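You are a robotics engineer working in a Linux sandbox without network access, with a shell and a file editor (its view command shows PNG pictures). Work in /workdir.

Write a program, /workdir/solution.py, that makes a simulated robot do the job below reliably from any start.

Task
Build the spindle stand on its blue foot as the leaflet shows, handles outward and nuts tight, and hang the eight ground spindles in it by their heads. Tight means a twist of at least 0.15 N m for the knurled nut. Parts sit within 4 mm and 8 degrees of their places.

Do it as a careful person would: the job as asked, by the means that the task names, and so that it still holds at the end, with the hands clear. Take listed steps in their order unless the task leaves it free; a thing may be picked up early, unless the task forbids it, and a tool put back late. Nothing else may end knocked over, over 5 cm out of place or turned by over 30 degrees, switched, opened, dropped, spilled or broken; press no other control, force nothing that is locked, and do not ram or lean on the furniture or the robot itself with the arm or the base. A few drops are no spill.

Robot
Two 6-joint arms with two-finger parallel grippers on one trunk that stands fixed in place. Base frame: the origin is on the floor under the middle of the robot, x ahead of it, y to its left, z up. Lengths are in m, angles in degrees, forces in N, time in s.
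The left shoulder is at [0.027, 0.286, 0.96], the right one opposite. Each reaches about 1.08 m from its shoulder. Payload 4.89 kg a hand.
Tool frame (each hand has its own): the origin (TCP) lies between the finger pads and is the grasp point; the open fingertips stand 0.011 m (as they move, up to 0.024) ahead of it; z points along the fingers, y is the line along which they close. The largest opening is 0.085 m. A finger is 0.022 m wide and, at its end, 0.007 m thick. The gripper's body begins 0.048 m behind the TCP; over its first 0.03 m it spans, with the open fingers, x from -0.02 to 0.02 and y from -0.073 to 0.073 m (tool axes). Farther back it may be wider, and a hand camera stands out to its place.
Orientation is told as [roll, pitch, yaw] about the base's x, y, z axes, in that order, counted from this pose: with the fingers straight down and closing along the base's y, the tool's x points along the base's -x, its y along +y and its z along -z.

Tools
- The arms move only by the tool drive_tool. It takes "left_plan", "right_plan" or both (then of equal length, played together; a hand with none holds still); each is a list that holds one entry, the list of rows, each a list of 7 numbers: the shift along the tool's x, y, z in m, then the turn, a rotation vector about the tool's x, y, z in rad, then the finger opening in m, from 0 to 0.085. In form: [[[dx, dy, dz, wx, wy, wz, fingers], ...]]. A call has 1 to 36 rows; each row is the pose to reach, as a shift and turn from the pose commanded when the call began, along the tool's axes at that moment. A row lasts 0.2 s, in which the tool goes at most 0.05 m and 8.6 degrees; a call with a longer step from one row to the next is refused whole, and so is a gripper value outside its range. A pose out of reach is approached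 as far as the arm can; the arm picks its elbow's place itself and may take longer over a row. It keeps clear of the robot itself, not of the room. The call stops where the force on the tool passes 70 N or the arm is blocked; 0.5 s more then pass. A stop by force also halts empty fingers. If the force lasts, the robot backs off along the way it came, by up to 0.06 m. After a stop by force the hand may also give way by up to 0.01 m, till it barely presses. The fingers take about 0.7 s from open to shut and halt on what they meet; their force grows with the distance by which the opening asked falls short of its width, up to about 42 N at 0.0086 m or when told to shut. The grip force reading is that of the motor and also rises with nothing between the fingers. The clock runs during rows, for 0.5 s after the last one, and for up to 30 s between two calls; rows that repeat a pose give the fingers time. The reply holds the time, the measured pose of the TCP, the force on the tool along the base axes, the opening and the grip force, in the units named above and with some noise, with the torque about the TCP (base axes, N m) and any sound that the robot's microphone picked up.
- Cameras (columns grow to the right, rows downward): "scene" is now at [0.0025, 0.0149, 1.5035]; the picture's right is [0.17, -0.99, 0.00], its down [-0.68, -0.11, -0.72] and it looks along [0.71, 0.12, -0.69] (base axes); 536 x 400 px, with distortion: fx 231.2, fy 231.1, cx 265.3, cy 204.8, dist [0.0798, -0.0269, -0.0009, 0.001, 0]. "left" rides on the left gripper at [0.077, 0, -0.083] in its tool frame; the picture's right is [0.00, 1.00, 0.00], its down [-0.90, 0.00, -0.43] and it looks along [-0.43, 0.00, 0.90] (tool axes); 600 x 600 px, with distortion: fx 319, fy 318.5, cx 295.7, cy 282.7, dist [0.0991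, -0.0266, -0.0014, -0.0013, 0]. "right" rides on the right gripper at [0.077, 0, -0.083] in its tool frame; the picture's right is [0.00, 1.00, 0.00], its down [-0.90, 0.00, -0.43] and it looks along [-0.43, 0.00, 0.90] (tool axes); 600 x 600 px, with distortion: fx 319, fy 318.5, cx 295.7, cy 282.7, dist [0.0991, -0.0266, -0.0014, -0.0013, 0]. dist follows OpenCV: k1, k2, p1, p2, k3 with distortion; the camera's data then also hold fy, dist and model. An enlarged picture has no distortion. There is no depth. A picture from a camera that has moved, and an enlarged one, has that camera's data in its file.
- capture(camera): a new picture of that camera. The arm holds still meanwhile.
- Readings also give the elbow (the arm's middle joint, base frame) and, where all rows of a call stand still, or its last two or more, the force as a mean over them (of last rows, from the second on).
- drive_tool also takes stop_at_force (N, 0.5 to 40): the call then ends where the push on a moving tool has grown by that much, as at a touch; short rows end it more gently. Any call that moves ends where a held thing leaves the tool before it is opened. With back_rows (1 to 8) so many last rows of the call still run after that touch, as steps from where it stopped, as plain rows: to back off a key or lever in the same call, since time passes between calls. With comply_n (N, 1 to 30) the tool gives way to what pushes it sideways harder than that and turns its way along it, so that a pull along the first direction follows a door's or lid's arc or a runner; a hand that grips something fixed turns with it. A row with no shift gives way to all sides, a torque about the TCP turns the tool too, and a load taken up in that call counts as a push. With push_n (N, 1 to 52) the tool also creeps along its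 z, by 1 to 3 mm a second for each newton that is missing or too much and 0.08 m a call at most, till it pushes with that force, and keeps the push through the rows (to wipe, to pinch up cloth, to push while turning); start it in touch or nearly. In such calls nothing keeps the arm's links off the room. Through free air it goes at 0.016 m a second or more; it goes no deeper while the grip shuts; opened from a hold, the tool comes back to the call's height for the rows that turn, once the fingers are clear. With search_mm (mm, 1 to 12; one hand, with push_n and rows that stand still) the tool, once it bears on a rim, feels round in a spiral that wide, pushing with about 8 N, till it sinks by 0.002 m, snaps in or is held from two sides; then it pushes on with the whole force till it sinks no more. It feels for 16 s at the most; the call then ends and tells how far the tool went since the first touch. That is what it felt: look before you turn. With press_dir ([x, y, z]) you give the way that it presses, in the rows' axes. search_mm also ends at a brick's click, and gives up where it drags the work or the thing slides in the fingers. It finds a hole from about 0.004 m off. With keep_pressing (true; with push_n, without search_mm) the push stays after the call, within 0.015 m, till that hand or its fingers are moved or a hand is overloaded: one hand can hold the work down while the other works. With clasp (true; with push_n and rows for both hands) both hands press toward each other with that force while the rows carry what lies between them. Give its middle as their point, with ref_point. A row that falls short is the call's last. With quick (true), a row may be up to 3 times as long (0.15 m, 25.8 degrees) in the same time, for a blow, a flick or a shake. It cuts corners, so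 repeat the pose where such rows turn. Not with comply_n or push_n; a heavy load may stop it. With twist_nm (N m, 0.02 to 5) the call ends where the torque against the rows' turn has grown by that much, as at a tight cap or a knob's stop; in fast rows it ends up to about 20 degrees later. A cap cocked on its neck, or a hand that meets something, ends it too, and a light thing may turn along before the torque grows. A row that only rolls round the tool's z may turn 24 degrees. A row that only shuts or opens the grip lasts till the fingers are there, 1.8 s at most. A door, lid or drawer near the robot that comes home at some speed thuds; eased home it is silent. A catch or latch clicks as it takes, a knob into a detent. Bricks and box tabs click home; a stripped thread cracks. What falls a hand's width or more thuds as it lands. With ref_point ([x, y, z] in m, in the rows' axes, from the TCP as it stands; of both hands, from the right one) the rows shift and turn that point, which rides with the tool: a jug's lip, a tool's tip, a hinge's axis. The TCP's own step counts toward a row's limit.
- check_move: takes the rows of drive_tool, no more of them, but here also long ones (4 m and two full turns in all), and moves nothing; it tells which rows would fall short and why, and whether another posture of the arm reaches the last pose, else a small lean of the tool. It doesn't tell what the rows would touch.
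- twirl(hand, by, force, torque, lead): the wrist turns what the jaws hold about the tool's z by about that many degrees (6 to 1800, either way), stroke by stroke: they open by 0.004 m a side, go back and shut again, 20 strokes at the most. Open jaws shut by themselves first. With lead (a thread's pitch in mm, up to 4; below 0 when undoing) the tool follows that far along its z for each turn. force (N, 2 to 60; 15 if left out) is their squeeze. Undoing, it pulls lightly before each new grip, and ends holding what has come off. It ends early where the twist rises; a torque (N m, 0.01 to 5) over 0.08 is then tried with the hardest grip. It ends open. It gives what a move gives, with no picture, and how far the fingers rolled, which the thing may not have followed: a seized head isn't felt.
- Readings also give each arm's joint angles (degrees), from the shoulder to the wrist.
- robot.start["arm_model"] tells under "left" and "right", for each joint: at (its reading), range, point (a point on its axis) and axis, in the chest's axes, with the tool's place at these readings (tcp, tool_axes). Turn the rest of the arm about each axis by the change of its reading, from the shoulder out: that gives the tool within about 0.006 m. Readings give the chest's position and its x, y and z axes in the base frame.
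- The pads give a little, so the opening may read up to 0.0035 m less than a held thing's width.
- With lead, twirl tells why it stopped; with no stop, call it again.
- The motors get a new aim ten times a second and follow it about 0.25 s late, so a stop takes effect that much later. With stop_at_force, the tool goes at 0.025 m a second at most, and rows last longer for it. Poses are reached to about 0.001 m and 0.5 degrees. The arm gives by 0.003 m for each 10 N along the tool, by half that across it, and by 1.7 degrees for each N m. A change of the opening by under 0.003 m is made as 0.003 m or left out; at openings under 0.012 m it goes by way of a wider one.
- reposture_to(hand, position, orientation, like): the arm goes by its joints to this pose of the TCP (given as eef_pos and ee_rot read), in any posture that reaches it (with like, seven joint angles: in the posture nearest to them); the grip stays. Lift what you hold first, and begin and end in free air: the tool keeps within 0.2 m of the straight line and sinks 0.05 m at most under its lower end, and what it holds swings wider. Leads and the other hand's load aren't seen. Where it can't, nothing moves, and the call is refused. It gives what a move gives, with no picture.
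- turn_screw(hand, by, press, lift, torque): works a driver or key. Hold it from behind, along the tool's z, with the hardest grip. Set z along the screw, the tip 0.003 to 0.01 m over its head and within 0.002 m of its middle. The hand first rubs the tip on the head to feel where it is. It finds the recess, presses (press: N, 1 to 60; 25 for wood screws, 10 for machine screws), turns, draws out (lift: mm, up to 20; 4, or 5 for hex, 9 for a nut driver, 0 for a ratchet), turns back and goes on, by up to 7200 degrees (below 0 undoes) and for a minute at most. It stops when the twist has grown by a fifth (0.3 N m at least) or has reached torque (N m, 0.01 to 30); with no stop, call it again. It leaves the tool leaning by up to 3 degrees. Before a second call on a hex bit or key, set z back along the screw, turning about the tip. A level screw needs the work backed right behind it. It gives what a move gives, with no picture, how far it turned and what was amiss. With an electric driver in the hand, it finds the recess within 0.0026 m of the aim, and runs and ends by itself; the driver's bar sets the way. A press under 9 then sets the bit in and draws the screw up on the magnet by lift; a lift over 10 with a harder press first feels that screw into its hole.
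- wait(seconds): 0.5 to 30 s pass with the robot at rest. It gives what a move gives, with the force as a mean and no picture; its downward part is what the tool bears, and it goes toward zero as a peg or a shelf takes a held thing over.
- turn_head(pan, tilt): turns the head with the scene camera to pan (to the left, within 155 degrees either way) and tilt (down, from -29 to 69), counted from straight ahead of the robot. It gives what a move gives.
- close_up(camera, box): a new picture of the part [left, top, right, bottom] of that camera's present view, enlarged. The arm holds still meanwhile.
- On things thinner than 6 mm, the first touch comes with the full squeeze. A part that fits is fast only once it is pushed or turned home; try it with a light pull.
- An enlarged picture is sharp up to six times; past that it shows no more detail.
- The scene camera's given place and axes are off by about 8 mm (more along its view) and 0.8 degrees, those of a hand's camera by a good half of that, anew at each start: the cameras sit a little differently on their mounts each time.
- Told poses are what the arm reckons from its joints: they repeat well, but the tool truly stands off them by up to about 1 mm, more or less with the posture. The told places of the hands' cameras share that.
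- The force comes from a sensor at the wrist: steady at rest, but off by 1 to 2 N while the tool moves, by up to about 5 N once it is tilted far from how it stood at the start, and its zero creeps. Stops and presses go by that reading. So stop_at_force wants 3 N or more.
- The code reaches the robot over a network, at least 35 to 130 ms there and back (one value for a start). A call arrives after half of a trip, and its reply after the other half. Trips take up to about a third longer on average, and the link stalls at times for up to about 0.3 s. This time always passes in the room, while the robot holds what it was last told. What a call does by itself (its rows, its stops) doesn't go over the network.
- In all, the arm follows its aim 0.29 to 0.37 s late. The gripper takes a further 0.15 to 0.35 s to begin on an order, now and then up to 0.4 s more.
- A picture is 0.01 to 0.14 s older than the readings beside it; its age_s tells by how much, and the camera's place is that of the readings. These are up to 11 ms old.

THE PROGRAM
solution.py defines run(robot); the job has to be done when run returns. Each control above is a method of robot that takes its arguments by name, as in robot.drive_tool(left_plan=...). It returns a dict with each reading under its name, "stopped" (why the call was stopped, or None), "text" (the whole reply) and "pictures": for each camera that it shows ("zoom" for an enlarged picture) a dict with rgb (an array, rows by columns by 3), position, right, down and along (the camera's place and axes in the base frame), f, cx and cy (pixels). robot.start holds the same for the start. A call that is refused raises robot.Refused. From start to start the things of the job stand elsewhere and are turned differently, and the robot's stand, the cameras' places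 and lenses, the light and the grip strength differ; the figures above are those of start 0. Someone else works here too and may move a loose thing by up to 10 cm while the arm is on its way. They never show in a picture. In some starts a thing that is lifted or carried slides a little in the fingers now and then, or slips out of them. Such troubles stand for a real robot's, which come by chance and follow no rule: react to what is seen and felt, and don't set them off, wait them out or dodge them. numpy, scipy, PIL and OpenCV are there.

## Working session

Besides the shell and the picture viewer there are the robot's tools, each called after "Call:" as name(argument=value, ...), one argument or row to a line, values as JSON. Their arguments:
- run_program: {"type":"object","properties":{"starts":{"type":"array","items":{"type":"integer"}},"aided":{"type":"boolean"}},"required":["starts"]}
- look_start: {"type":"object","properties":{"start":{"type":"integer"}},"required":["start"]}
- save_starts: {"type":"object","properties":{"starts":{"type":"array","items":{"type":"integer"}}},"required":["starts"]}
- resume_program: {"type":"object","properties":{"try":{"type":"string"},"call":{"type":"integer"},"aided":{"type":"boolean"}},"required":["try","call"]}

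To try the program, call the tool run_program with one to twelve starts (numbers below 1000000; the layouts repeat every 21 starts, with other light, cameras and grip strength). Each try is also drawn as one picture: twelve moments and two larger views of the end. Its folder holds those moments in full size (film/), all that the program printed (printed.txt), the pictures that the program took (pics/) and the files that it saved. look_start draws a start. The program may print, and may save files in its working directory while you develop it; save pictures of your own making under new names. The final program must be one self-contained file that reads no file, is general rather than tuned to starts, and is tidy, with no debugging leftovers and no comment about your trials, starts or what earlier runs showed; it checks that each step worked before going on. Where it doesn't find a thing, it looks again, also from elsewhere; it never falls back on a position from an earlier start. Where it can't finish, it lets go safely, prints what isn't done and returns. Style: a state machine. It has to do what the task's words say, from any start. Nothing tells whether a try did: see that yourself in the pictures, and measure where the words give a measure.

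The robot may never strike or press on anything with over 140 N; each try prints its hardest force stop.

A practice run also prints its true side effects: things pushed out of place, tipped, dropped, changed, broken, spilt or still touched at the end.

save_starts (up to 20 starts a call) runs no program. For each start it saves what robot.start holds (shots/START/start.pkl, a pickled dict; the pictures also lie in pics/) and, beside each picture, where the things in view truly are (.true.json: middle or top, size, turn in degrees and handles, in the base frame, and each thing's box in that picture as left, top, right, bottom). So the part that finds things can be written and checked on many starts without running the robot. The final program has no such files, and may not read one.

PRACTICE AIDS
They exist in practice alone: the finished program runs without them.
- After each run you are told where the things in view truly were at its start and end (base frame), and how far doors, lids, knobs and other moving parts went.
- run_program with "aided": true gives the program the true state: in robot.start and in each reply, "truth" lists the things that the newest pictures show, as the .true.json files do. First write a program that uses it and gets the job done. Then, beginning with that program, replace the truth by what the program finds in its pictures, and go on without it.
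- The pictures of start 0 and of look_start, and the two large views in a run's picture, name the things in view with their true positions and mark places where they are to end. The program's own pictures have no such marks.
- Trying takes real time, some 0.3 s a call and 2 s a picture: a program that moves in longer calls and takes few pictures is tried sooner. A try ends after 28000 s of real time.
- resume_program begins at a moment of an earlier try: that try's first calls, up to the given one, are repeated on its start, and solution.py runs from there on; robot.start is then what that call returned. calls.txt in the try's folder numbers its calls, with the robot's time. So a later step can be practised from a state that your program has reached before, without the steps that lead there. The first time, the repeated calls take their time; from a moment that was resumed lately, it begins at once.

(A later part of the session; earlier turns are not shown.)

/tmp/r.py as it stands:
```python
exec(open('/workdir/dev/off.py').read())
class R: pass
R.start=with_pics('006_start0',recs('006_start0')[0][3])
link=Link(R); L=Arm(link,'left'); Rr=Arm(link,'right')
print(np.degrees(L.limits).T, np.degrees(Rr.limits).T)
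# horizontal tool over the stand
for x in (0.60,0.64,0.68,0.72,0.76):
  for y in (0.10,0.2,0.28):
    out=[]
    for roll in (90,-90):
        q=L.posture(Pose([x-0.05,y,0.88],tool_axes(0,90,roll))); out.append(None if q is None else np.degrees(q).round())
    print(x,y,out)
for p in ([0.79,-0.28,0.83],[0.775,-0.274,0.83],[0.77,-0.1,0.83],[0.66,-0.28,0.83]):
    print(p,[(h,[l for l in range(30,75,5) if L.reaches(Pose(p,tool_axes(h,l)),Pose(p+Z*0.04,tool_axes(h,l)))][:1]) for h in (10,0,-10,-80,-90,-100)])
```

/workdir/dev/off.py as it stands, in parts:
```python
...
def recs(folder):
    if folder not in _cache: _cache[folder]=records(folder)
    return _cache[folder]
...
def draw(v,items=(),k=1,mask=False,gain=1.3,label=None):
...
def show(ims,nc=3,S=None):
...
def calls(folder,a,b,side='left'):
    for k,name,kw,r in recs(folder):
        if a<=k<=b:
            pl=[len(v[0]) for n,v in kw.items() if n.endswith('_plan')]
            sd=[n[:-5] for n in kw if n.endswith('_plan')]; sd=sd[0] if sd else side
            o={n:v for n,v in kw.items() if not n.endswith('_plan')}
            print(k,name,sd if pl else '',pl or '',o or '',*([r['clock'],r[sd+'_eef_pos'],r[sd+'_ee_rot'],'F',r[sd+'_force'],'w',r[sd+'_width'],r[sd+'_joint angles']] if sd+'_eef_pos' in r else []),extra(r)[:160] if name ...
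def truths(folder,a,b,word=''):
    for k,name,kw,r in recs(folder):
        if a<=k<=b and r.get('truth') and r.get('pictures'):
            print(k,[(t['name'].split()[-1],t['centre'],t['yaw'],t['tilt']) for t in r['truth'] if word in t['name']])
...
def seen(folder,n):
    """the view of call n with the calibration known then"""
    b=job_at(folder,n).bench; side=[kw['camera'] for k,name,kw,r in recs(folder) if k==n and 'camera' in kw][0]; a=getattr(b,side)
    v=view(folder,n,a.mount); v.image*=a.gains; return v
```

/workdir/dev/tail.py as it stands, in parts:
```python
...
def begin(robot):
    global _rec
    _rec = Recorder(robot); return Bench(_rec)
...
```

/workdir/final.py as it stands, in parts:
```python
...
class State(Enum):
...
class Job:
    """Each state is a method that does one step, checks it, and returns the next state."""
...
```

View /workdir/pics/m.png

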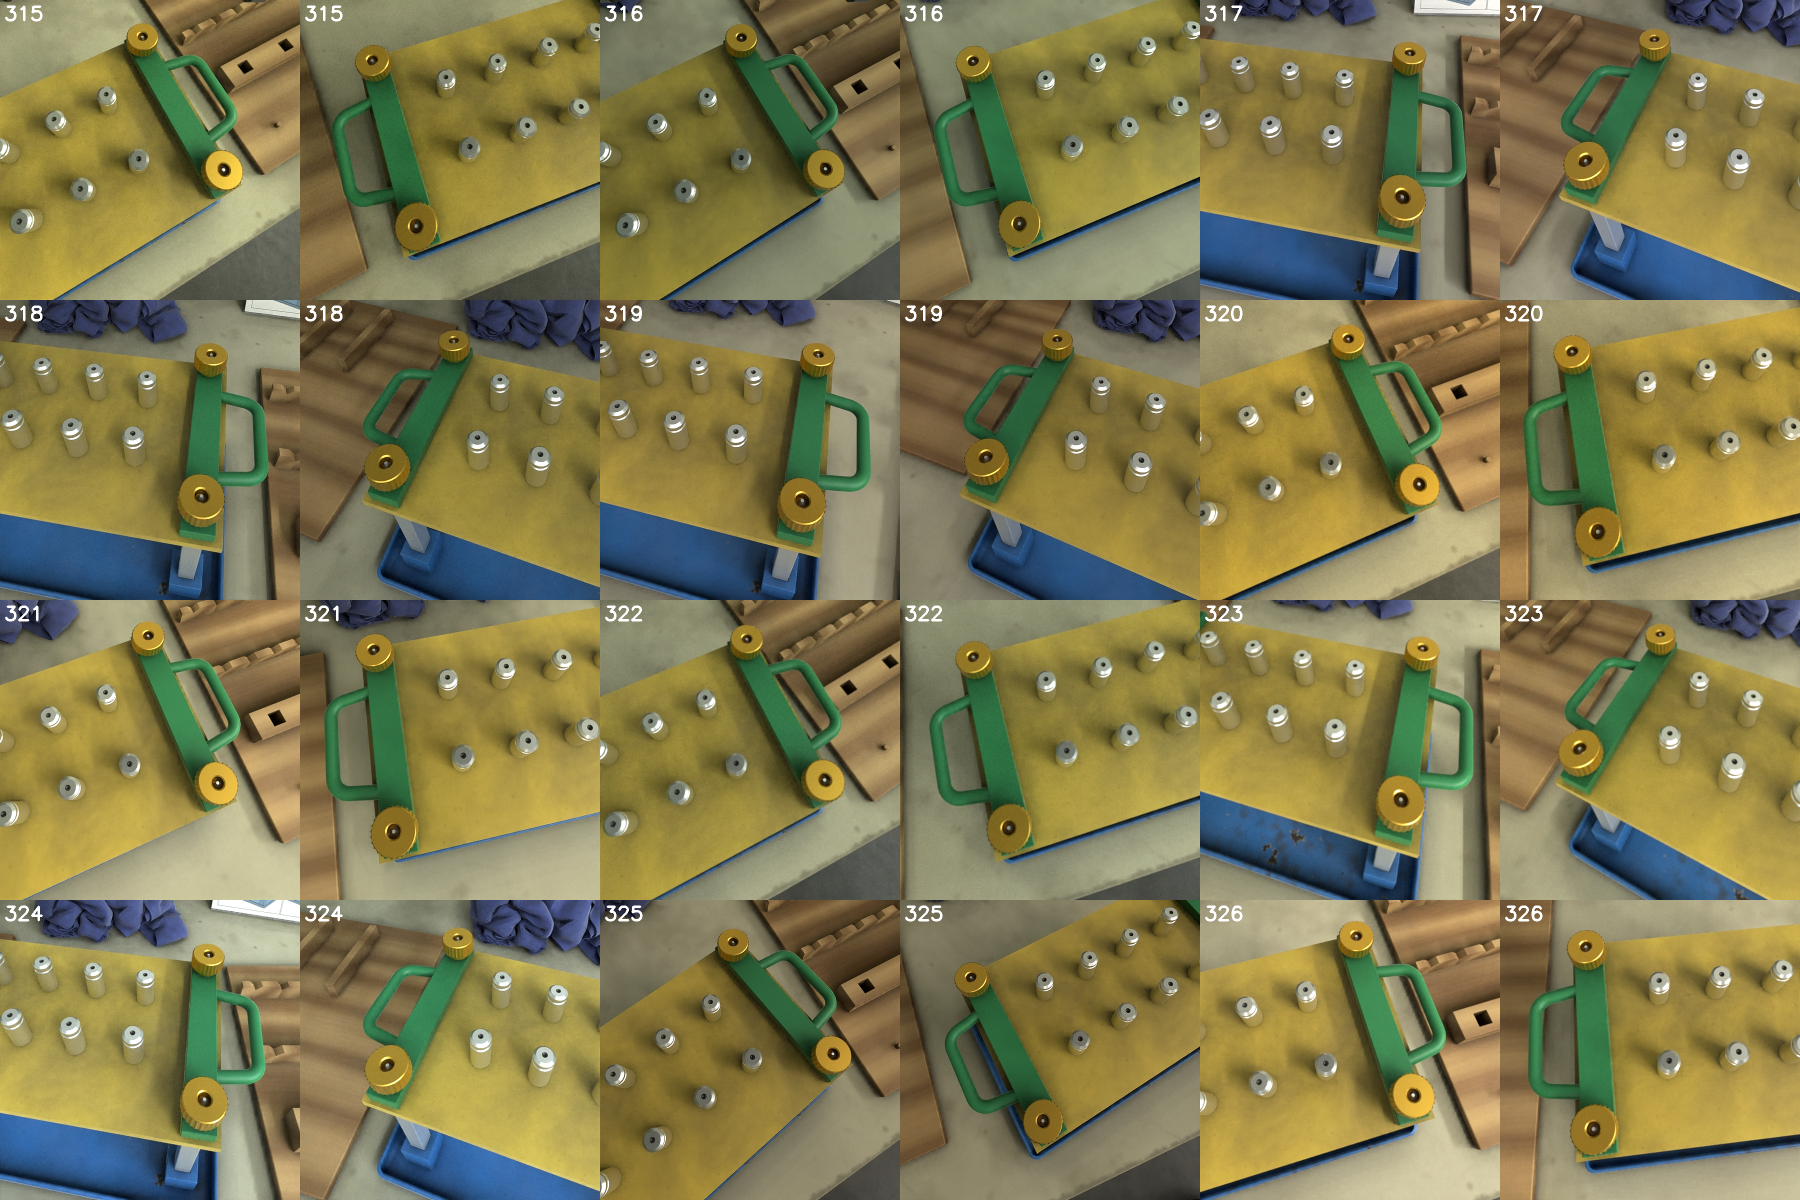

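```bash
cd /workdir && sed -n 1,110p runs/041_start321/calls.txt | tr '\n' ';' ; echo; ls runs/041_start321/pics | grep png | head -40 | tr '\n' ' '; cat dev/off.py; cat dev/tail.py; cat dev/all.py dev/r.py
```

```text
1 0.1 s check_move;2 2.8 s drive_tool;3 2.9 s check_move;4 5.2 s drive_tool;5 5.3 s capture;6 6.8 s check_move;7 9.9 s drive_tool;8 9.9 s check_move;9 12.8 s drive_tool;10 12.9 s capture;11 13.2 s check_move;12 16.0 s drive_tool;13 16.1 s check_move;14 20.8 s drive_tool;15 20.9 s capture;16 22.5 s check_move;17 27.4 s drive_tool;18 27.5 s capture;19 29.0 s check_move;20 33.9 s drive_tool;21 33.9 s capture;22 35.1 s check_move;23 40.0 s drive_tool;24 40.0 s capture;25 41.5 s check_move;26 44.6 s drive_tool;27 44.7 s capture;28 46.0 s check_move;29 49.1 s drive_tool;30 49.3 s capture;31 51.0 s check_move;32 54.1 s drive_tool;33 54.1 s capture;34 55.5 s check_move;35 57.6 s drive_tool;36 57.7 s capture;37 58.2 s check_move;38 61.1 s drive_tool;39 61.1 s capture;40 62.3 s drive_tool;41 63.4 s drive_tool;42 65.7 s drive_tool;43 67.8 s drive_tool;44 75.8 s drive_tool;45 77.3 s drive_tool;46 78.8 s drive_tool;47 85.9 s drive_tool;48 86.0 s check_move;49 88.1 s drive_tool;50 88.2 s capture;51 89.5 s check_move;52 91.6 s drive_tool;53 91.7 s capture;54 93.0 s check_move;55 95.1 s drive_tool;56 95.2 s capture;57 95.7 s check_move;58 98.6 s drive_tool;59 98.7 s capture;60 99.8 s drive_tool;61 102.1 s drive_tool;62 104.3 s drive_tool;63 112.2 s drive_tool;64 115.8 s drive_tool;65 117.6 s drive_tool;66 119.1 s drive_tool;67 126.2 s drive_tool;68 126.4 s check_move;69 129.7 s drive_tool;70 129.7 s capture;71 131.1 s check_move;72 133.4 s drive_tool;73 133.4 s capture;74 134.9 s check_move;75 137.0 s drive_tool;76 137.1 s capture;77 137.6 s check_move;78 140.9 s drive_tool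;79 140.9 s capture;80 142.1 s drive_tool;81 144.4 s drive_tool;82 145.9 s drive_tool;83 150.6 s drive_tool;84 152.3 s drive_tool;85 153.8 s drive_tool;86 153.9 s check_move;87 157.1 s drive_tool;88 157.1 s capture;89 158.7 s check_move;90 162.2 s drive_tool;91 162.5 s check_move;92 167.8 s drive_tool;93 167.9 s capture;94 169.2 s check_move;95 174.1 s drive_tool;96 174.2 s capture;97 175.5 s check_move;98 180.4 s drive_tool;99 180.4 s capture;100 181.9 s check_move;101 186.6 s drive_tool;102 186.7 s capture;103 188.1 s check_move;104 191.2 s drive_tool;105 191.3 s capture;106 192.7 s check_move;107 195.8 s drive_tool;108 195.8 s capture;109 197.6 s check_move;110 202.5 s drive_tool;
000_left.png 000_right.png 000_scene.png 006_left.png 012_right.png 018_left.png 022_left.png 026_left.png 030_left.png 033_left.png 037_left.png 041_left.png 044_left.png 048_left.png 062_left.png 066_left.png 069_left.png 073_left.png 088_left.png 092_left.png 095_left.png 099_left.png 109_left.png 116_right.png 119_right.png 123_right.png 126_right.png 130_right.png 133_right.png 139_left.png 142_left.png 149_left.png 153_left.png 155_left.png 161_zoom.png 172_left.png 176_left.png 181_left.png 184_left.png 187_left.png """offline helpers: exec the sources, load recorded views"""
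import glob,sys,time
exec(''.join(open(f).read() for f in sorted(glob.glob('/workdir/src/*.py')))+open('/workdir/dev/tail.py').read())
_cache={}
def recs(folder):
    if folder not in _cache: _cache[folder]=records(folder)
    return _cache[folder]
def view(folder,n,mount=np.zeros(6),side=None):
    acc={}
    for k,name,kw,r in recs(folder):
        acc.update(r)
        if k==n and r.get('pictures'):
            side=side or kw.get('camera'); r=with_pics(folder,acc)
            pic=r['pictures'].get('zoom') or r['pictures'][side]
            if side=='scene': v=View(pic)
            else:
                tool=Pose(r[side+'_eef_pos'],Rotation.from_euler('xyz',r[side+'_ee_rot'],degrees=True).as_matrix()@FINGERS_DOWN)
                v=View(pic,mount,1.0,tool,r[side+'_width'])
            v.reply=r; return v
def oldview(f,mount=np.zeros(6),side='left'):
    pic,r,_=pickle.load(open(f'/workdir/runs/{f}.pkl','rb'))
    tool=Pose(r[side+'_eef_pos'],Rotation.from_euler('xyz',r[side+'_ee_rot'],degrees=True).as_matrix()@FINGERS_DOWN)
    return View(pic,mount,1.0,tool,r[side+'_width'])
def draw(v,items=(),k=1,mask=False,gain=1.3,label=None):
    im=np.clip(v.image*gain,0,255).astype(np.uint8)
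    if mask: im[cv2.morphologyEx(v.clear,cv2.MORPH_GRADIENT,np.ones((2,2),np.uint8))>0]=(0,255,255)
    im=cv2.resize(im,None,fx=k,fy=k,interpolation=cv2.INTER_CUBIC)
    for j,it in enumerate(items):
        P=seen_from(v,it[0],it[1]).placed(it[1]).points if isinstance(it,tuple) else np.reshape(it,(-1,3))
        for u in np.clip(v.project(P),-1e3,1e4): cv2.circle(im,(int(round(((u[0]+.5)*k-.5)*16)),int(round(((u[1]+.5)*k-.5)*16))),16,[(255,0,0),(0,255,0),(255,0,255)][j%3],-1,cv2.LINE_AA,4)
    im=np.ascontiguousarray(im[::-1,::-1])
    if label: cv2.putText(im,str(label),(4,16),0,0.5,(255,255,255),1)
    return im
def show(ims,nc=3,S=None):
    S=S or max(max(i.shape[:2]) for i in ims); a=[]
    for im in ims:
        if im.ndim==2: im=np.dstack([im]*3)
        im=np.clip(im,0,255).astype(np.uint8); k=S/max(im.shape[:2])
        if k!=1: im=cv2.resize(im,None,fx=k,fy=k,interpolation=cv2.INTER_AREA if k<1 else cv2.INTER_CUBIC)
        c=np.zeros((S,S,3),np.uint8); c[:im.shape[0],:im.shape[1]]=im[:S,:S]; a.append(c)
    while len(a)%nc: a.append(np.zeros((S,S,3),np.uint8))
    cv2.imwrite('/workdir/pics/m.png',np.vstack([np.hstack(a[i:i+nc]) for i in range(0,len(a),nc)])[:,:,::-1])
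M0=np.r_[np.array([-2.8112,3.3612,-6.7835])/1000,np.radians([0.3903,0.1759,0.4389])]
def crop(v,items,point,half=30,k=6,gain=1.5):
    im=draw(v,items,k=k,gain=gain); u=v.project(point); x,y=(im.shape[1]-u[0]*k,im.shape[0]-u[1]*k)
    return im[max(0,int(y-half*k)):int(y+half*k),max(0,int(x-half*k)):int(x+half*k)]
def calls(folder,a,b,side='left'):
    for k,name,kw,r in recs(folder):
        if a<=k<=b:
            pl=[len(v[0]) for n,v in kw.items() if n.endswith('_plan')]
            sd=[n[:-5] for n in kw if n.endswith('_plan')]; sd=sd[0] if sd else side
            o={n:v for n,v in kw.items() if not n.endswith('_plan')}
            print(k,name,sd if pl else '',pl or '',o or '',*([r['clock'],r[sd+'_eef_pos'],r[sd+'_ee_rot'],'F',r[sd+'_force'],'w',r[sd+'_width'],r[sd+'_joint angles']] if sd+'_eef_pos' in r else []),extra(r)[:160] if name!='close_up' else '')
def truths(folder,a,b,word=''):
    for k,name,kw,r in recs(folder):
        if a<=k<=b and r.get('truth') and r.get('pictures'):
            print(k,[(t['name'].split()[-1],t['centre'],t['yaw'],t['tilt']) for t in r['truth'] if word in t['name']])
class FakeRobot:
    Refused=Exception
    def __init__(s,folder): s.start=with_pics(folder,recs(folder)[0][3])
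def job_at(folder,n):
    b=Bench(FakeRobot(folder)); job=Job(b); load_state(job,folder,n)
    for k,name,kw,r in recs(folder):
        if k<=n and name!='refused': b.link.readings.update({a:v for a,v in r.items() if a!='pictures'})
    return job
def seen(folder,n):
    """the view of call n with the calibration known then"""
    b=job_at(folder,n).bench; side=[kw['camera'] for k,name,kw,r in recs(folder) if k==n and 'camera' in kw][0]; a=getattr(b,side)
    v=view(folder,n,a.mount); v.image*=a.gains; return v

# ======== development only
import pickle, os, time as _time
np.set_printoptions(precision=4, suppress=True, linewidth=200)
Arm.force = property(lambda s: s.reading("force"))
class Recorder:
    def __init__(s, robot):
        s._r = robot; s.start = robot.start; s.Refused = robot.Refused; s.n = 0; s.log = []
        s._save('start', {}, robot.start)
    def _save(s, name, kw, r):
        r = dict(r); pics = {}
        for k, p in r.get('pictures', {}).items():
            p = dict(p); f = f'i{s.n:04d}_{k}.png'; cv2.imwrite(f, p['rgb'][:, :, ::-1]); p['rgb'] = f; pics[k] = p
        r['pictures'] = pics
        with open('rec.pkl', 'ab') as f: pickle.dump((s.n, name, kw, r), f)
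    def __getattr__(s, name):
        def f(**kw):
            try: r = getattr(s._r, name)(**kw)
            except s.Refused as e:
                with open('rec.pkl', 'ab') as g: pickle.dump((s.n, 'refused', kw, {'text': str(e)}), g)
                raise
            s.n += 1; s._save(name, kw, r)
            x = extra(r)
            if x and x != 'every row is in reach' and name not in ('close_up', 'twirl') and (not x.startswith('stopped in row') or '|' in x): print(f'   [{s.n} {name}]', x[:400])
            return r
        return f
def extra(r):
    skip = ('stops so far', 'left_', 'right_', 'clock', 'chest', 'head', 'left joints', 'right joints', 'pictures', 'truth', 'taken')
    return ' | '.join(l for l in r['text'].split('\n') if l and not l.startswith(skip))
def info(a, tag=''):
    l = a.link.readings; d = a.side
    print(f"{tag:12s}#{a.link.robot.n} t={l['clock']} p={l[d+'_eef_pos']} r={l[d+'_ee_rot']} F={l[d+'_force']} T={l[d+'_wrist_torque']} w={l[d+'_width']} g={l[d+'_gripper_force']}", 'STOP' if l['stopped'] else '')
def truth(link, name):
    return [(t['centre'], t['yaw'], t['tilt']) for t in link.readings.get('truth') or [] if name in t['name']]
def records(folder):
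    out = []
    with open(f'/workdir/runs/{folder}/rec.pkl', 'rb') as f:
        while True:
            try: out.append(pickle.load(f))
            except EOFError: return out
def with_pics(folder, r):
    r = dict(r); r['pictures'] = {k: dict(p, rgb=cv2.imread(f'/workdir/runs/{folder}/' + p['rgb'])[:, :, ::-1].copy()) for k, p in r['pictures'].items()}
    return r
class Resumed:
    def __init__(s, robot, folder):
        s._r = robot; s.now = robot.start; s.start = with_pics(folder, records(folder)[0][3]); s.Refused = robot.Refused
    def __getattr__(s, n): return getattr(s._r, n)
def resumed(robot, folder, n):
    r = Resumed(robot, folder); rec = Recorder(r); rec.n = n; link = Link(rec); link.readings.update(r.now)
    return link
_rec = None
import builtins as _b
_LOG = None if os.getcwd() == '/workdir' else 'log.txt'
def print(*a, **k):
    if _LOG is None: return _b.print(*a)
    with open(_LOG, 'a') as f: _b.print(*a, file=f)
    if a and isinstance(a[0], str) and (a[0].split(':')[0] in State.__members__ or a[0].startswith('Not done') or 'left the tool' in str(a[-1])): _b.print(f'#{_rec.n}', ' '.join(map(str, a))[:110])
def note(*a):
    print(f'#{_rec.n if _rec else 0}', *[round(x, 4) if isinstance(x, float) else x for x in a])
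def begin(robot):
    global _rec
    _rec = Recorder(robot); return Bench(_rec)
def save(bench, name):
    d = {k: v for k, v in vars(bench).items() if k not in ('link', 'left', 'right')}
    enc = lambda v: ('P', v.p, v.R) if isinstance(v, Pose) else [enc(x) for x in v] if isinstance(v, list) else v
    d = {k: enc(v) for k, v in d.items()}
    pickle.dump((_rec.n, d, [(a.mount, a.gains, a.opening, a.top) for a in (bench.left, bench.right)]), open(f'state_{name}.pkl', 'wb'))
    print('SAVED', name, _rec.n)
def restore(robot, folder, name):
    global _rec
    n, d, arms = pickle.load(open(f'/workdir/runs/{folder}/state_{name}.pkl', 'rb'))
    r = Resumed(robot, folder); _rec = Recorder(r); _rec.n = n; b = Bench(_rec); b.link.readings.update(r.now)
    dec = lambda v: Pose(v[1], v[2]) if isinstance(v, tuple) and len(v) == 3 and isinstance(v[0], str) else [dec(x) for x in v] if isinstance(v, list) else v
    for k, v in d.items():
        if k != 'top': setattr(b, k, dec(v))
    for a, s in zip((b.left, b.right), arms): a.mount, a.gains, a.opening, a.top = (*s, 0.74)[:4]
    return b
def _enc(v): return ('P', v.p, v.R) if isinstance(v, Pose) else ('S', v.name) if isinstance(v, State) else [_enc(x) for x in v] if isinstance(v, list) else v
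def _dec(v):
    if isinstance(v, tuple) and len(v) and isinstance(v[0], str): return Pose(v[1], v[2]) if v[0] == 'P' else State[{'FIND_NUT':'FIND_NUTS'}.get(v[1],v[1])]
    return [_dec(x) for x in v] if isinstance(v, list) else v
_t0 = _time.time()
def checkpoint(job):
    b = job.bench
    d = dict(job={k: _enc(v) for k, v in vars(job).items() if k not in ('bench','turner')}, extra=[(_enc(a.last_grasp), a.load, _enc(a.failed_grasps)) for a in (b.left, b.right)], 
             bench={k: _enc(v) for k, v in vars(b).items() if k not in ('link', 'left', 'right')},
             arms=[(a.mount, a.gains, a.opening, a.top) for a in (b.left, b.right)])
    with open('states.pkl', 'ab') as f: pickle.dump((_rec.n, d), f)
    print(f"== #{_rec.n} {job.state.name} t={b.link.readings['clock']:.0f} real={_time.time()-_t0:.0f} cpu={_time.process_time():.0f}", flush=True)
def states(folder):
    out = []
    with open(f'/workdir/runs/{folder}/states.pkl', 'rb') as f:
        while True:
            try: out.append(pickle.load(f))
            except EOFError: return out
def load_state(job, folder, n):
    d = [d for k, d in states(folder) if k <= n][-1]; b = job.bench
    for k, v in d['job'].items(): setattr(job, k, _dec(v))
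    for k, v in d['bench'].items(): setattr(b, k, _dec(v))
    for a, s in zip((b.left, b.right), d['arms']): a.mount, a.gains, a.opening, a.top = s
    for a, s in zip((b.left, b.right), d.get('extra', [])): a.last_grasp, a.load, a.failed_grasps = _dec(s[0]), s[1], _dec(s[2])
    if 'failures' not in d['job']: job.failures = [job.failed] * job.setbacks
def resume_job(robot, folder, n):
    global _rec
    r = Resumed(robot, folder); _rec = Recorder(r); _rec.n = n; b = Bench(_rec); b.link.readings.update(r.now)
    job = Job(b); load_state(job, folder, n); return job
def run(robot):
    Job(begin(robot)).run()
def run(robot):
    S = State
    n = {112: 779, 115: 810, 116: 901, 121: 653, 122: 647}[START]
    job = resume_job(robot, f'035_start{START}', n); quick(); skip('spindle')
    globals()['MOST_SETBACKS'] = 2
    until(job, S.SET_NUT, S.GIVE_UP)
    _b.print('RESULT', job.state)
```

View /workdir/runs/041_start321/film.png

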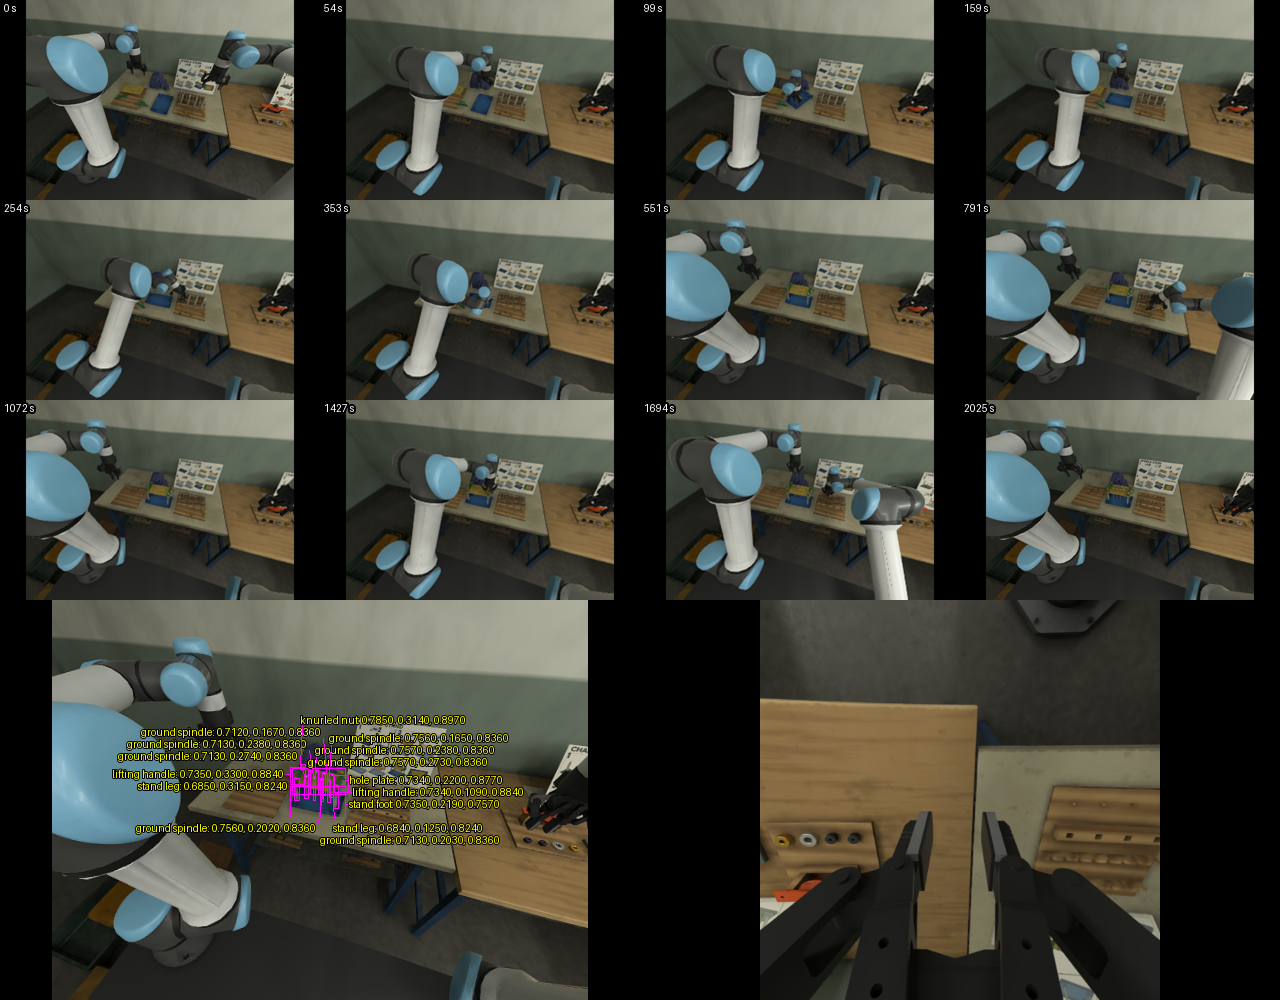

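```bash
cd /workdir && cat dev/build.sh; cat dev/inject.py | head -80; cat > dev/x6.py <<'EOF'
def run(robot):
    job = Job(begin(robot))
    job.calibrate_right = lambda: State.END
    job.run()
EOF
dev/build.sh dev/x6.py
```

```text
#!/bin/bash
cd /workdir; cat src/*.py dev/tail.py "$@" > solution.py; python3 -m py_compile solution.py
# ---- injected drops (development only)
START = int(os.getcwd().split('start')[-1]) if 'start' in os.getcwd() else 0
INJ = dict(side=None, rows=0)
_drive = Arm.drive
def inj_drive(self, poses, origin=None, **options):
    moving = any(norm(p.p - self.pose.p) > 0.002 for p in poses)
    if INJ['side'] == self.side and self.opening == 0 and self.width > 0.004 and moving:
        if INJ['rows'] < len(poses) or 'stop_at_force' in options:
            k = min(INJ['rows'], len(poses) - 1) if 'stop_at_force' not in options else 0
            INJ['side'] = None
            use = poses[:k + 2] if 'stop_at_force' not in options else [self.pose] * 2
            use = use + use[-1:] * 2
            plan = self.plan(use, origin or self.pose)
            for row in plan[self.side + '_plan'][0][k:]: row[6] = min(self.width + 0.022, 0.085)
            self.link.call('drive_tool', **plan)
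            note('INJECTED', self.side, self.pose.p)
            self.opening = min(self.width, 0.085)
            self.link.call('wait', seconds=1.5)
            self.load = NO_LOAD
            raise Setback('injected drop')
        INJ['rows'] -= len(poses)
    return _drive(self, poses, origin, **options)
Arm.drive = inj_drive
def step(job):
    checkpoint(job)
    try: job.state = getattr(job, job.state.name.lower())()
    except Exception as e:
        if not isinstance(e, Setback): note(__import__('traceback').format_exc())
        print(f'{job.state.name}: {e}'); job.state = job.after_setback()
def until(job, *states):
    while job.state not in states + (State.END,): step(job)

def quick_tighten(bench, corner):
    arm = bench.left
    bench.link.call("twirl", hand="left", by=200, force=15, torque=TIGHT, lead=1)
    arm.opening = arm.width
    arm.shift(0.04 * Z)
def quick():
    globals()['tighten_nut'] = quick_tighten
    real = nut_on_stud
    globals()['nut_on_stud'] = lambda view, seat: None if real(view, seat) is None else 0.0
def skip(*names):
    real = Job.left_to_do
    Job.left_to_do = lambda self: [(s, n, 0 if n in names else c) for s, n, c in real(self)]
def campaign(job, sched, most=1500):
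    """sched: state -> list of None or (side, lo, hi), used up one per visit"""
    rng = np.random.default_rng(START); n0 = _rec.n
    while job.state is not State.END and _rec.n - n0 < most:
        todo = sched.get(job.state)
        if todo and INJ['side'] is None:
            t = todo.pop(0)
            if t: INJ.update(side=t[0], rows=int(rng.integers(t[1], t[2]))); note('ARMED', INJ)
        was = job.state; step(job)
        if job.state is State.RECOVER or was in (State.SEAT_LEG, State.SEAT_PLATE, State.SEAT_HANDLE, State.SET_NUT, State.PASS_SPINDLE, State.HANG_SPINDLE): INJ['side'] = None
    b = job.bench
    _b.print('RESULT', b.legs_in, b.plate_on, b.handles_on, b.nuts_on, b.spindles_in)
```

Call:
run_program(
  starts=[321],
  aided=true,
)

```text
start 321: the program crashed; ended at 0 s after 0 calls; force stops 0; side effects: none; picture: runs/042_start321/film.png
truly, at the start (base frame, m): stand foot middle [0.696, 0.176, 0.757], turned 176.0 degrees; hole plate middle [0.787, 0.529, 0.775], turned -88.0 degrees; lifting handle middle [0.675, 0.611, 0.754], turned 36.0 degrees; lifting handle middle [0.637, 0.37, 0.752], turned 7.0 degrees; stand leg middle [0.709, 0.005, 0.83], turned -92.0 degrees; stand leg middle [0.708, -0.055, 0.83], turned -92.0 degrees; stand leg middle [0.706, -0.115, 0.83], turned -92.0 degrees; stand leg middle [0.704, -0.175, 0.83], turned -92.0 degrees; ground spindle middle [0.83, 0.024, 0.772], turned -92.0 degrees; ground spindle middle [0.829, -0.008, 0.772], turned -92.0 degrees; ground spindle middle [0.828, -0.04, 0.772], turned -92.0 degrees; ground spindle middle [0.827, -0.072, 0.772], turned -92.0 degrees; ground spindle middle [0.826, -0.104, 0.772], turned -92.0 degrees; ground spindle middle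 [0.826, -0.136, 0.772], turned -92.0 degrees; ground spindle middle [0.825, -0.168, 0.772], turned -92.0 degrees; ground spindle middle [0.824, -0.2, 0.772], turned -92.0 degrees
truly, at the end (base frame, m): stand foot middle [0.696, 0.176, 0.757], turned 176.0 degrees; hole plate middle [0.787, 0.529, 0.775], turned -88.0 degrees; lifting handle middle [0.675, 0.611, 0.754], turned 36.0 degrees; lifting handle middle [0.637, 0.37, 0.752], turned 7.0 degrees; stand leg middle [0.709, 0.005, 0.83], turned -92.0 degrees; stand leg middle [0.708, -0.055, 0.83], turned -92.0 degrees; stand leg middle [0.706, -0.115, 0.83], turned -92.0 degrees; stand leg middle [0.704, -0.175, 0.83], turned -92.0 degrees; ground spindle middle [0.83, 0.024, 0.772], turned -92.0 degrees; ground spindle middle [0.829, -0.008, 0.772], turned -92.0 degrees; ground spindle middle [0.828, -0.04, 0.772], turned -92.0 degrees; ground spindle middle [0.827, -0.072, 0.772], turned -92.0 degrees; ground spindle middle [0.826, -0.104, 0.772], turned -92.0 degrees; ground spindle middle [0.826, -0.136, 0.772], turned -92.0 degrees; ground spindle middle [0.825, -0.168, 0.772], turned -92.0 degrees; ground spindle middle [0.824, -0.2, 0.772], turned -92.0 degrees
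Traceback (most recent call last):
  File "solution.py", line 3357, in run
    job.run()
    ~~~~~~~^^
  File "solution.py", line 2971, in run
    checkpoint(self)
    ~~~~~~~~~~^^^^^^
  File "solution.py", line 3335, in checkpoint
    with open('states.pkl', 'ab') as f: pickle.dump((_rec.n, d), f)
                                        ~~~~~~~~~~~^^^^^^^^^^^^^^^^
AttributeError: Can't get local object 'run.<locals>.<lambda>'
```

```bash
cd /workdir && cat > dev/x6.py <<'EOF'
def run(robot):
    Job.calibrate_right = lambda self: State.END
    Job(begin(robot)).run()
EOF
dev/build.sh dev/x6.py
```

```text
(no output)
```

Call:
run_program(
  starts=[321],
  aided=true,
)

```text
start 321: the program ran to its end; ended at 155 s after 88 calls; force stops 0; side effects: none; picture: runs/043_start321/film.png
truly, at the start (base frame, m): stand foot middle [0.696, 0.176, 0.757], turned 176.0 degrees; hole plate middle [0.787, 0.529, 0.775], turned -88.0 degrees; lifting handle middle [0.675, 0.611, 0.754], turned 36.0 degrees; lifting handle middle [0.637, 0.37, 0.752], turned 7.0 degrees; stand leg middle [0.709, 0.005, 0.83], turned -92.0 degrees; stand leg middle [0.708, -0.055, 0.83], turned -92.0 degrees; stand leg middle [0.706, -0.115, 0.83], turned -92.0 degrees; stand leg middle [0.704, -0.175, 0.83], turned -92.0 degrees; ground spindle middle [0.83, 0.024, 0.772], turned -92.0 degrees; ground spindle middle [0.829, -0.008, 0.772], turned -92.0 degrees; ground spindle middle [0.828, -0.04, 0.772], turned -92.0 degrees; ground spindle middle [0.827, -0.072, 0.772], turned -92.0 degrees; ground spindle middle [0.826, -0.104, 0.772], turned -92.0 degrees; ground spindle middle [0.826, -0.136, 0.772], turned -92.0 degrees; ground spindle middle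 [0.825, -0.168, 0.772], turned -92.0 degrees; ground spindle middle [0.824, -0.2, 0.772], turned -92.0 degrees
truly, at the end (base frame, m): stand foot middle [0.71, 0.208, 0.757], turned 98.0 degrees; hole plate middle [0.787, 0.529, 0.775], turned -88.0 degrees; lifting handle middle [0.63, 0.375, 0.753], turned -18.0 degrees; stand leg middle [0.709, 0.005, 0.83], turned -92.0 degrees; stand leg middle [0.708, -0.055, 0.83], turned -92.0 degrees; stand leg middle [0.706, -0.115, 0.83], turned -92.0 degrees; stand leg middle [0.704, -0.175, 0.83], turned -92.0 degrees; ground spindle middle [0.83, 0.024, 0.772], turned -92.0 degrees; ground spindle middle [0.829, -0.008, 0.772], turned -92.0 degrees; ground spindle middle [0.828, -0.04, 0.772], turned -92.0 degrees; ground spindle middle [0.827, -0.072, 0.772], turned -92.0 degrees; ground spindle middle [0.826, -0.104, 0.772], turned -92.0 degrees; ground spindle middle [0.826, -0.136, 0.772], turned -92.0 degrees; ground spindle middle [0.825, -0.168, 0.772], turned -92.0 degrees; ground spindle middle [0.824, -0.2, 0.772], turned -92.0 degrees; knurled nut middle [0.613, -0.007, 0.758], turned -78.0 degrees
#47 PLACE_FOOT: the foot stuck
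#66 PLACE_FOOT: the foot stuck
```

```bash
cd /workdir && sed -n 1,70p runs/043_start321/log.txt | cut -c1-220; python3 - <<'EOF'
exec(open('dev/off.py').read())
f='043_start321'
calls(f,40,47); calls(f,60,66); calls(f,79,86)
truths(f,30,88,'foot'); truths(f,30,88,'handle')
ks=[k for k,n,kw,r in recs(f) if n=='capture' and k>=36]
show([draw(seen(f,k),label=k) for k in ks[:12]],4,400)
EOF
```

```text
== #0 SURVEY t=0 real=0 cpu=1
#5 foot [0.6926 0.178  0.7779] -3.7219 0.8802 0.9557
#10 rack [ 0.7006 -0.086   0.75  ] -2.0 0.6667
#15 foot [0.7007 0.1786 0.7779] -3.7183 0.8993 1.0
#18 foot [0.6934 0.1785 0.778 ] -3.7217 0.8626 0.9675
#21 foot [0.6931 0.1713 0.7784] -3.723 0.888 0.9688
#24 foot [0.6919 0.1794 0.7738] -3.929 0.8278 0.949
#27 foot [0.6915 0.1793 0.7733] -3.9231 0.8187 0.925
#30 foot [0.6917 0.1788 0.7755] -3.8224 0.8133 0.9342
#30 calibrated left 6 [-2.9175  1.3968  6.1246] [-0.1934  0.1132  0.2524] [0.697  0.1749 0.7733] -3.8924 0.0002
== #30 PLACE_FOOT t=49 real=41 cpu=10
#33 foot [0.697  0.1747 0.773 ] -3.8942 0.8849 0.9679
#45 slid 0.0 [-0.12 -0.07 -0.01]
#47 the foot stuck
PLACE_FOOT: the foot stuck
== #47 RECOVER t=79 real=65 cpu=12
#51 foot [0.7542 0.23   0.7733] -32.6486 0.8625 0.987
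== #51 PLACE_FOOT t=89 real=72 cpu=13
#54 foot [0.7541 0.2301 0.7734] -32.6559 0.8855 0.9808
#64 slid 0.0 [-0.08  0.    0.01]
#66 the foot stuck
PLACE_FOOT: the foot stuck
== #66 RECOVER t=116 real=100 cpu=15
#70 foot [0.7343 0.2332 0.7734] -71.5371 0.9245 0.9375
== #70 PLACE_FOOT t=127 real=108 cpu=16
#73 foot [0.7341 0.2331 0.7734] -71.5653 0.923 0.9875
#83 slid 0.024 [ 0.01 -0.11  0.14]
#88 foot [0.7111 0.2065 0.7733] -81.6629 0.9282 0.9688
== #88 CALIBRATE_RIGHT t=155 real=131 cpu=20
40 drive_tool left [2]  61.4 [0.6063, 0.232, 0.8154] [0.1, 0.0, -4.1] F [-0.1, 0.4, -0.3] w 0.0505 [5.6, 26.6, 0.0, 109.5, 136.1, 90.1, 1.5] 
41 drive_tool left [2]  62.5 [0.6054, 0.231, 0.8154] [0.1, 0.0, -4.1] F [0.0, 0.2, 0.5] w 0.0505 [5.8, 26.6, 0.0, 109.5, 136.1, 90.1, 1.6] 
42 drive_tool left [3] {'stop_at_force': 6} 64.7 [0.6056, 0.2312, 0.7808] [0.1, 0.1, -4.1] F [-0.9, 0.1, -0.3] w 0.0505 [5.7, 30.3, 0.0, 110.6, 140.8, 90.1, 1.6] 
43 drive_tool left [1]  66.9 [0.6056, 0.2317, 0.7809] [0.2, 0.0, -4.0] F [-0.8, 3.0, -0.5] w 0.024 [5.7, 30.3, 0.0, 110.6, 140.8, 90.2, 1.7] 
44 drive_tool left [36]  74.8 [0.7086, 0.2919, 0.779] [0.4, 0.1, -38.9] F [-2.8, 4.7, -0.2] w 0.0243 [-0.4, 38.5, 0.0, 95.4, 134.1, 90.3, -39.3] 
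45 drive_tool left [36]  76.3 [0.7224, 0.3001, 0.7804] [0.1, -0.1, -48.1] F [-0.4, 0.9, -0.4] w 0.0 [-1.2, 39.6, 0.0, 93.1, 132.7, 90.0, -49.3] stopped in row 5 (left hand): the held thing left the tool; the commanded pose is now the measured one
46 drive_tool left [1]  77.6 [0.7224, 0.3002, 0.7802] [0.1, -0.1, -48.2] F [-0.1, 1.2, -0.3] w 0.0381 [-1.2, 39.6, 0.0, 93.1, 132.8, 90.0, -49.4] 
47 drive_tool left [4]  79.1 [0.7226, 0.3003, 0.8402] [0.1, -0.1, -48.1] F [0.0, 0.5, -0.3] w 0.0381 [-1.2, 34.5, 0.0, 91.1, 125.7, 90.0, -49.4] 
60 capture   {'camera': 'left'} 
61 drive_tool left [3] {'stop_at_force': 6} 101.3 [0.6476, 0.2392, 0.7802] [-0.1, -0.1, -32.8] F [-0.3, 0.8, 0.3] w 0.0505 [4.4, 33.9, 0.0, 104.0, 137.9, 89.9, -28.4] 
62 drive_tool left [1]  102.8 [0.6478, 0.2394, 0.7802] [-0.1, -0.1, -32.7] F [0.1, 2.0, 0.8] w 0.024 [4.4, 33.9, 0.0, 104.0, 138.0, 89.9, -28.3] 
63 drive_tool left [36]  110.7 [0.684, 0.2831, 0.7794] [-0.3, 0.3, -82.1] F [-2.8, 4.6, -0.5] w 0.0248 [0.4, 36.4, 0.0, 99.3, 135.3, 90.2, -81.7] 
64 drive_tool left [16]  113.1 [0.6523, 0.2815, 0.7804] [-0.1, 0.0, -82.4] F [0.0, 0.7, -0.5] w 0.0 [0.4, 33.3, 0.0, 105.0, 138.1, 90.0, -82.0] stopped in row 9 (left hand): the held thing left the tool; the commanded pose is now the measured one
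65 drive_tool left [1]  114.8 [0.6523, 0.2814, 0.7806] [-0.1, 0.0, -82.4] F [-0.3, 0.7, -0.5] w 0.0381 [0.4, 33.2, 0.0, 105.0, 138.1, 90.0, -82.0] 
66 drive_tool left [4]  116.3 [0.6524, 0.2814, 0.8408] [-0.1, 0.0, -82.4] F [-0.7, 0.3, 0.0] w 0.0381 [0.4, 27.4, 0.0, 103.1, 130.3, 90.0, -81.9] 
79 capture   {'camera': 'left'} 
80 drive_tool left [2]  139.2 [0.6566, 0.3077, 0.8154] [0.1, 0.2, 18.2] F [-0.7, 0.9, 0.2] w 0.05 [-2.1, 29.7, 0.0, 104.2, 133.6, 90.0, 16.1] 
81 drive_tool left [3] {'stop_at_force': 6} 141.5 [0.6563, 0.3075, 0.7801] [0.1, 0.2, 18.2] F [-0.9, 0.3, 0.2] w 0.05 [-2.1, 33.2, 0.0, 105.2, 138.2, 90.0, 16.1] 
82 drive_tool left [1]  143.6 [0.6563, 0.3084, 0.7798] [0.2, 0.2, 18.3] F [-1.6, 3.0, 0.9] w 0.024 [-2.1, 33.2, 0.0, 105.2, 138.2, 90.2, 16.2] 
83 drive_tool left [20]  148.4 [0.6469, 0.2943, 0.7787] [0.5, 0.4, 8.3] F [-3.0, 5.2, -0.2] w 0.024 [-0.6, 32.8, 0.0, 106.2, 138.6, 90.4, 7.6] 
84 drive_tool left [1]  150.1 [0.6469, 0.2943, 0.7787] [0.5, 0.4, 8.3] F [-0.7, 0.8, -0.3] w 0.0375 [-0.6, 32.8, 0.0, 106.2, 138.6, 90.4, 7.6] 
85 drive_tool left [4]  151.6 [0.6473, 0.2932, 0.8403] [0.0, 0.2, 7.9] F [-0.3, 0.6, -0.3] w 0.0375 [-0.7, 26.7, 0.0, 104.3, 130.8, 90.0, 7.2] 
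86 check_move left [13]  every row is in reach
30 [('foot', [0.696, 0.176, 0.757], 176.0, 0)]
33 [('foot', [0.696, 0.176, 0.757], 176.0, 0)]
36 [('foot', [0.696, 0.176, 0.757], 176.0, 0)]
39 [('foot', [0.696, 0.176, 0.757], 176.0, 0)]
51 [('foot', [0.753, 0.231, 0.757], 147.0, 0)]
54 [('foot', [0.753, 0.231, 0.757], 147.0, 0)]
57 [('foot', [0.753, 0.231, 0.757], 147.0, 0)]
60 [('foot', [0.753, 0.231, 0.757], 147.0, 0)]
70 [('foot', [0.733, 0.234, 0.757], 108.0, 0)]
73 [('foot', [0.733, 0.234, 0.757], 108.0, 0)]
76 [('foot', [0.733, 0.234, 0.757], 108.0, 0)]
79 [('foot', [0.733, 0.234, 0.757], 108.0, 0)]
88 [('foot', [0.71, 0.208, 0.757], 98.0, 0)]
30 [('handle', [0.675, 0.611, 0.754], 36.0, 0), ('handle', [0.637, 0.37, 0.752], 7.0, 7)]
33 [('handle', [0.675, 0.611, 0.754], 36.0, 0), ('handle', [0.637, 0.37, 0.752], 7.0, 7)]
36 [('handle', [0.675, 0.611, 0.754], 36.0, 0), ('handle', [0.637, 0.37, 0.752], 7.0, 7)]
39 [('handle', [0.675, 0.611, 0.754], 36.0, 0), ('handle', [0.637, 0.37, 0.752], 7.0, 7)]
51 [('handle', [0.675, 0.611, 0.754], 36.0, 0), ('handle', [0.636, 0.375, 0.753], 4.0, 8)]
54 [('handle', [0.675, 0.611, 0.754], 36.0, 0), ('handle', [0.636, 0.375, 0.753], 4.0, 8)]
57 [('handle', [0.675, 0.611, 0.754], 36.0, 0), ('handle', [0.636, 0.375, 0.753], 4.0, 8)]
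60 [('handle', [0.675, 0.611, 0.754], 36.0, 0), ('handle', [0.636, 0.375, 0.753], 4.0, 8)]
70 [('handle', [0.675, 0.611, 0.754], 36.0, 0), ('handle', [0.631, 0.376, 0.753], -12.0, 8)]
73 [('handle', [0.675, 0.611, 0.754], 36.0, 0), ('handle', [0.631, 0.376, 0.753], -12.0, 8)]
76 [('handle', [0.675, 0.611, 0.754], 36.0, 0), ('handle', [0.631, 0.376, 0.753], -12.0, 8)]
79 [('handle', [0.675, 0.611, 0.754], 36.0, 0), ('handle', [0.631, 0.376, 0.753], -12.0, 8)]
88 [('handle', [0.675, 0.611, 0.754], 36.0, 0), ('handle', [0.63, 0.375, 0.753], -18.0, 8)]
```

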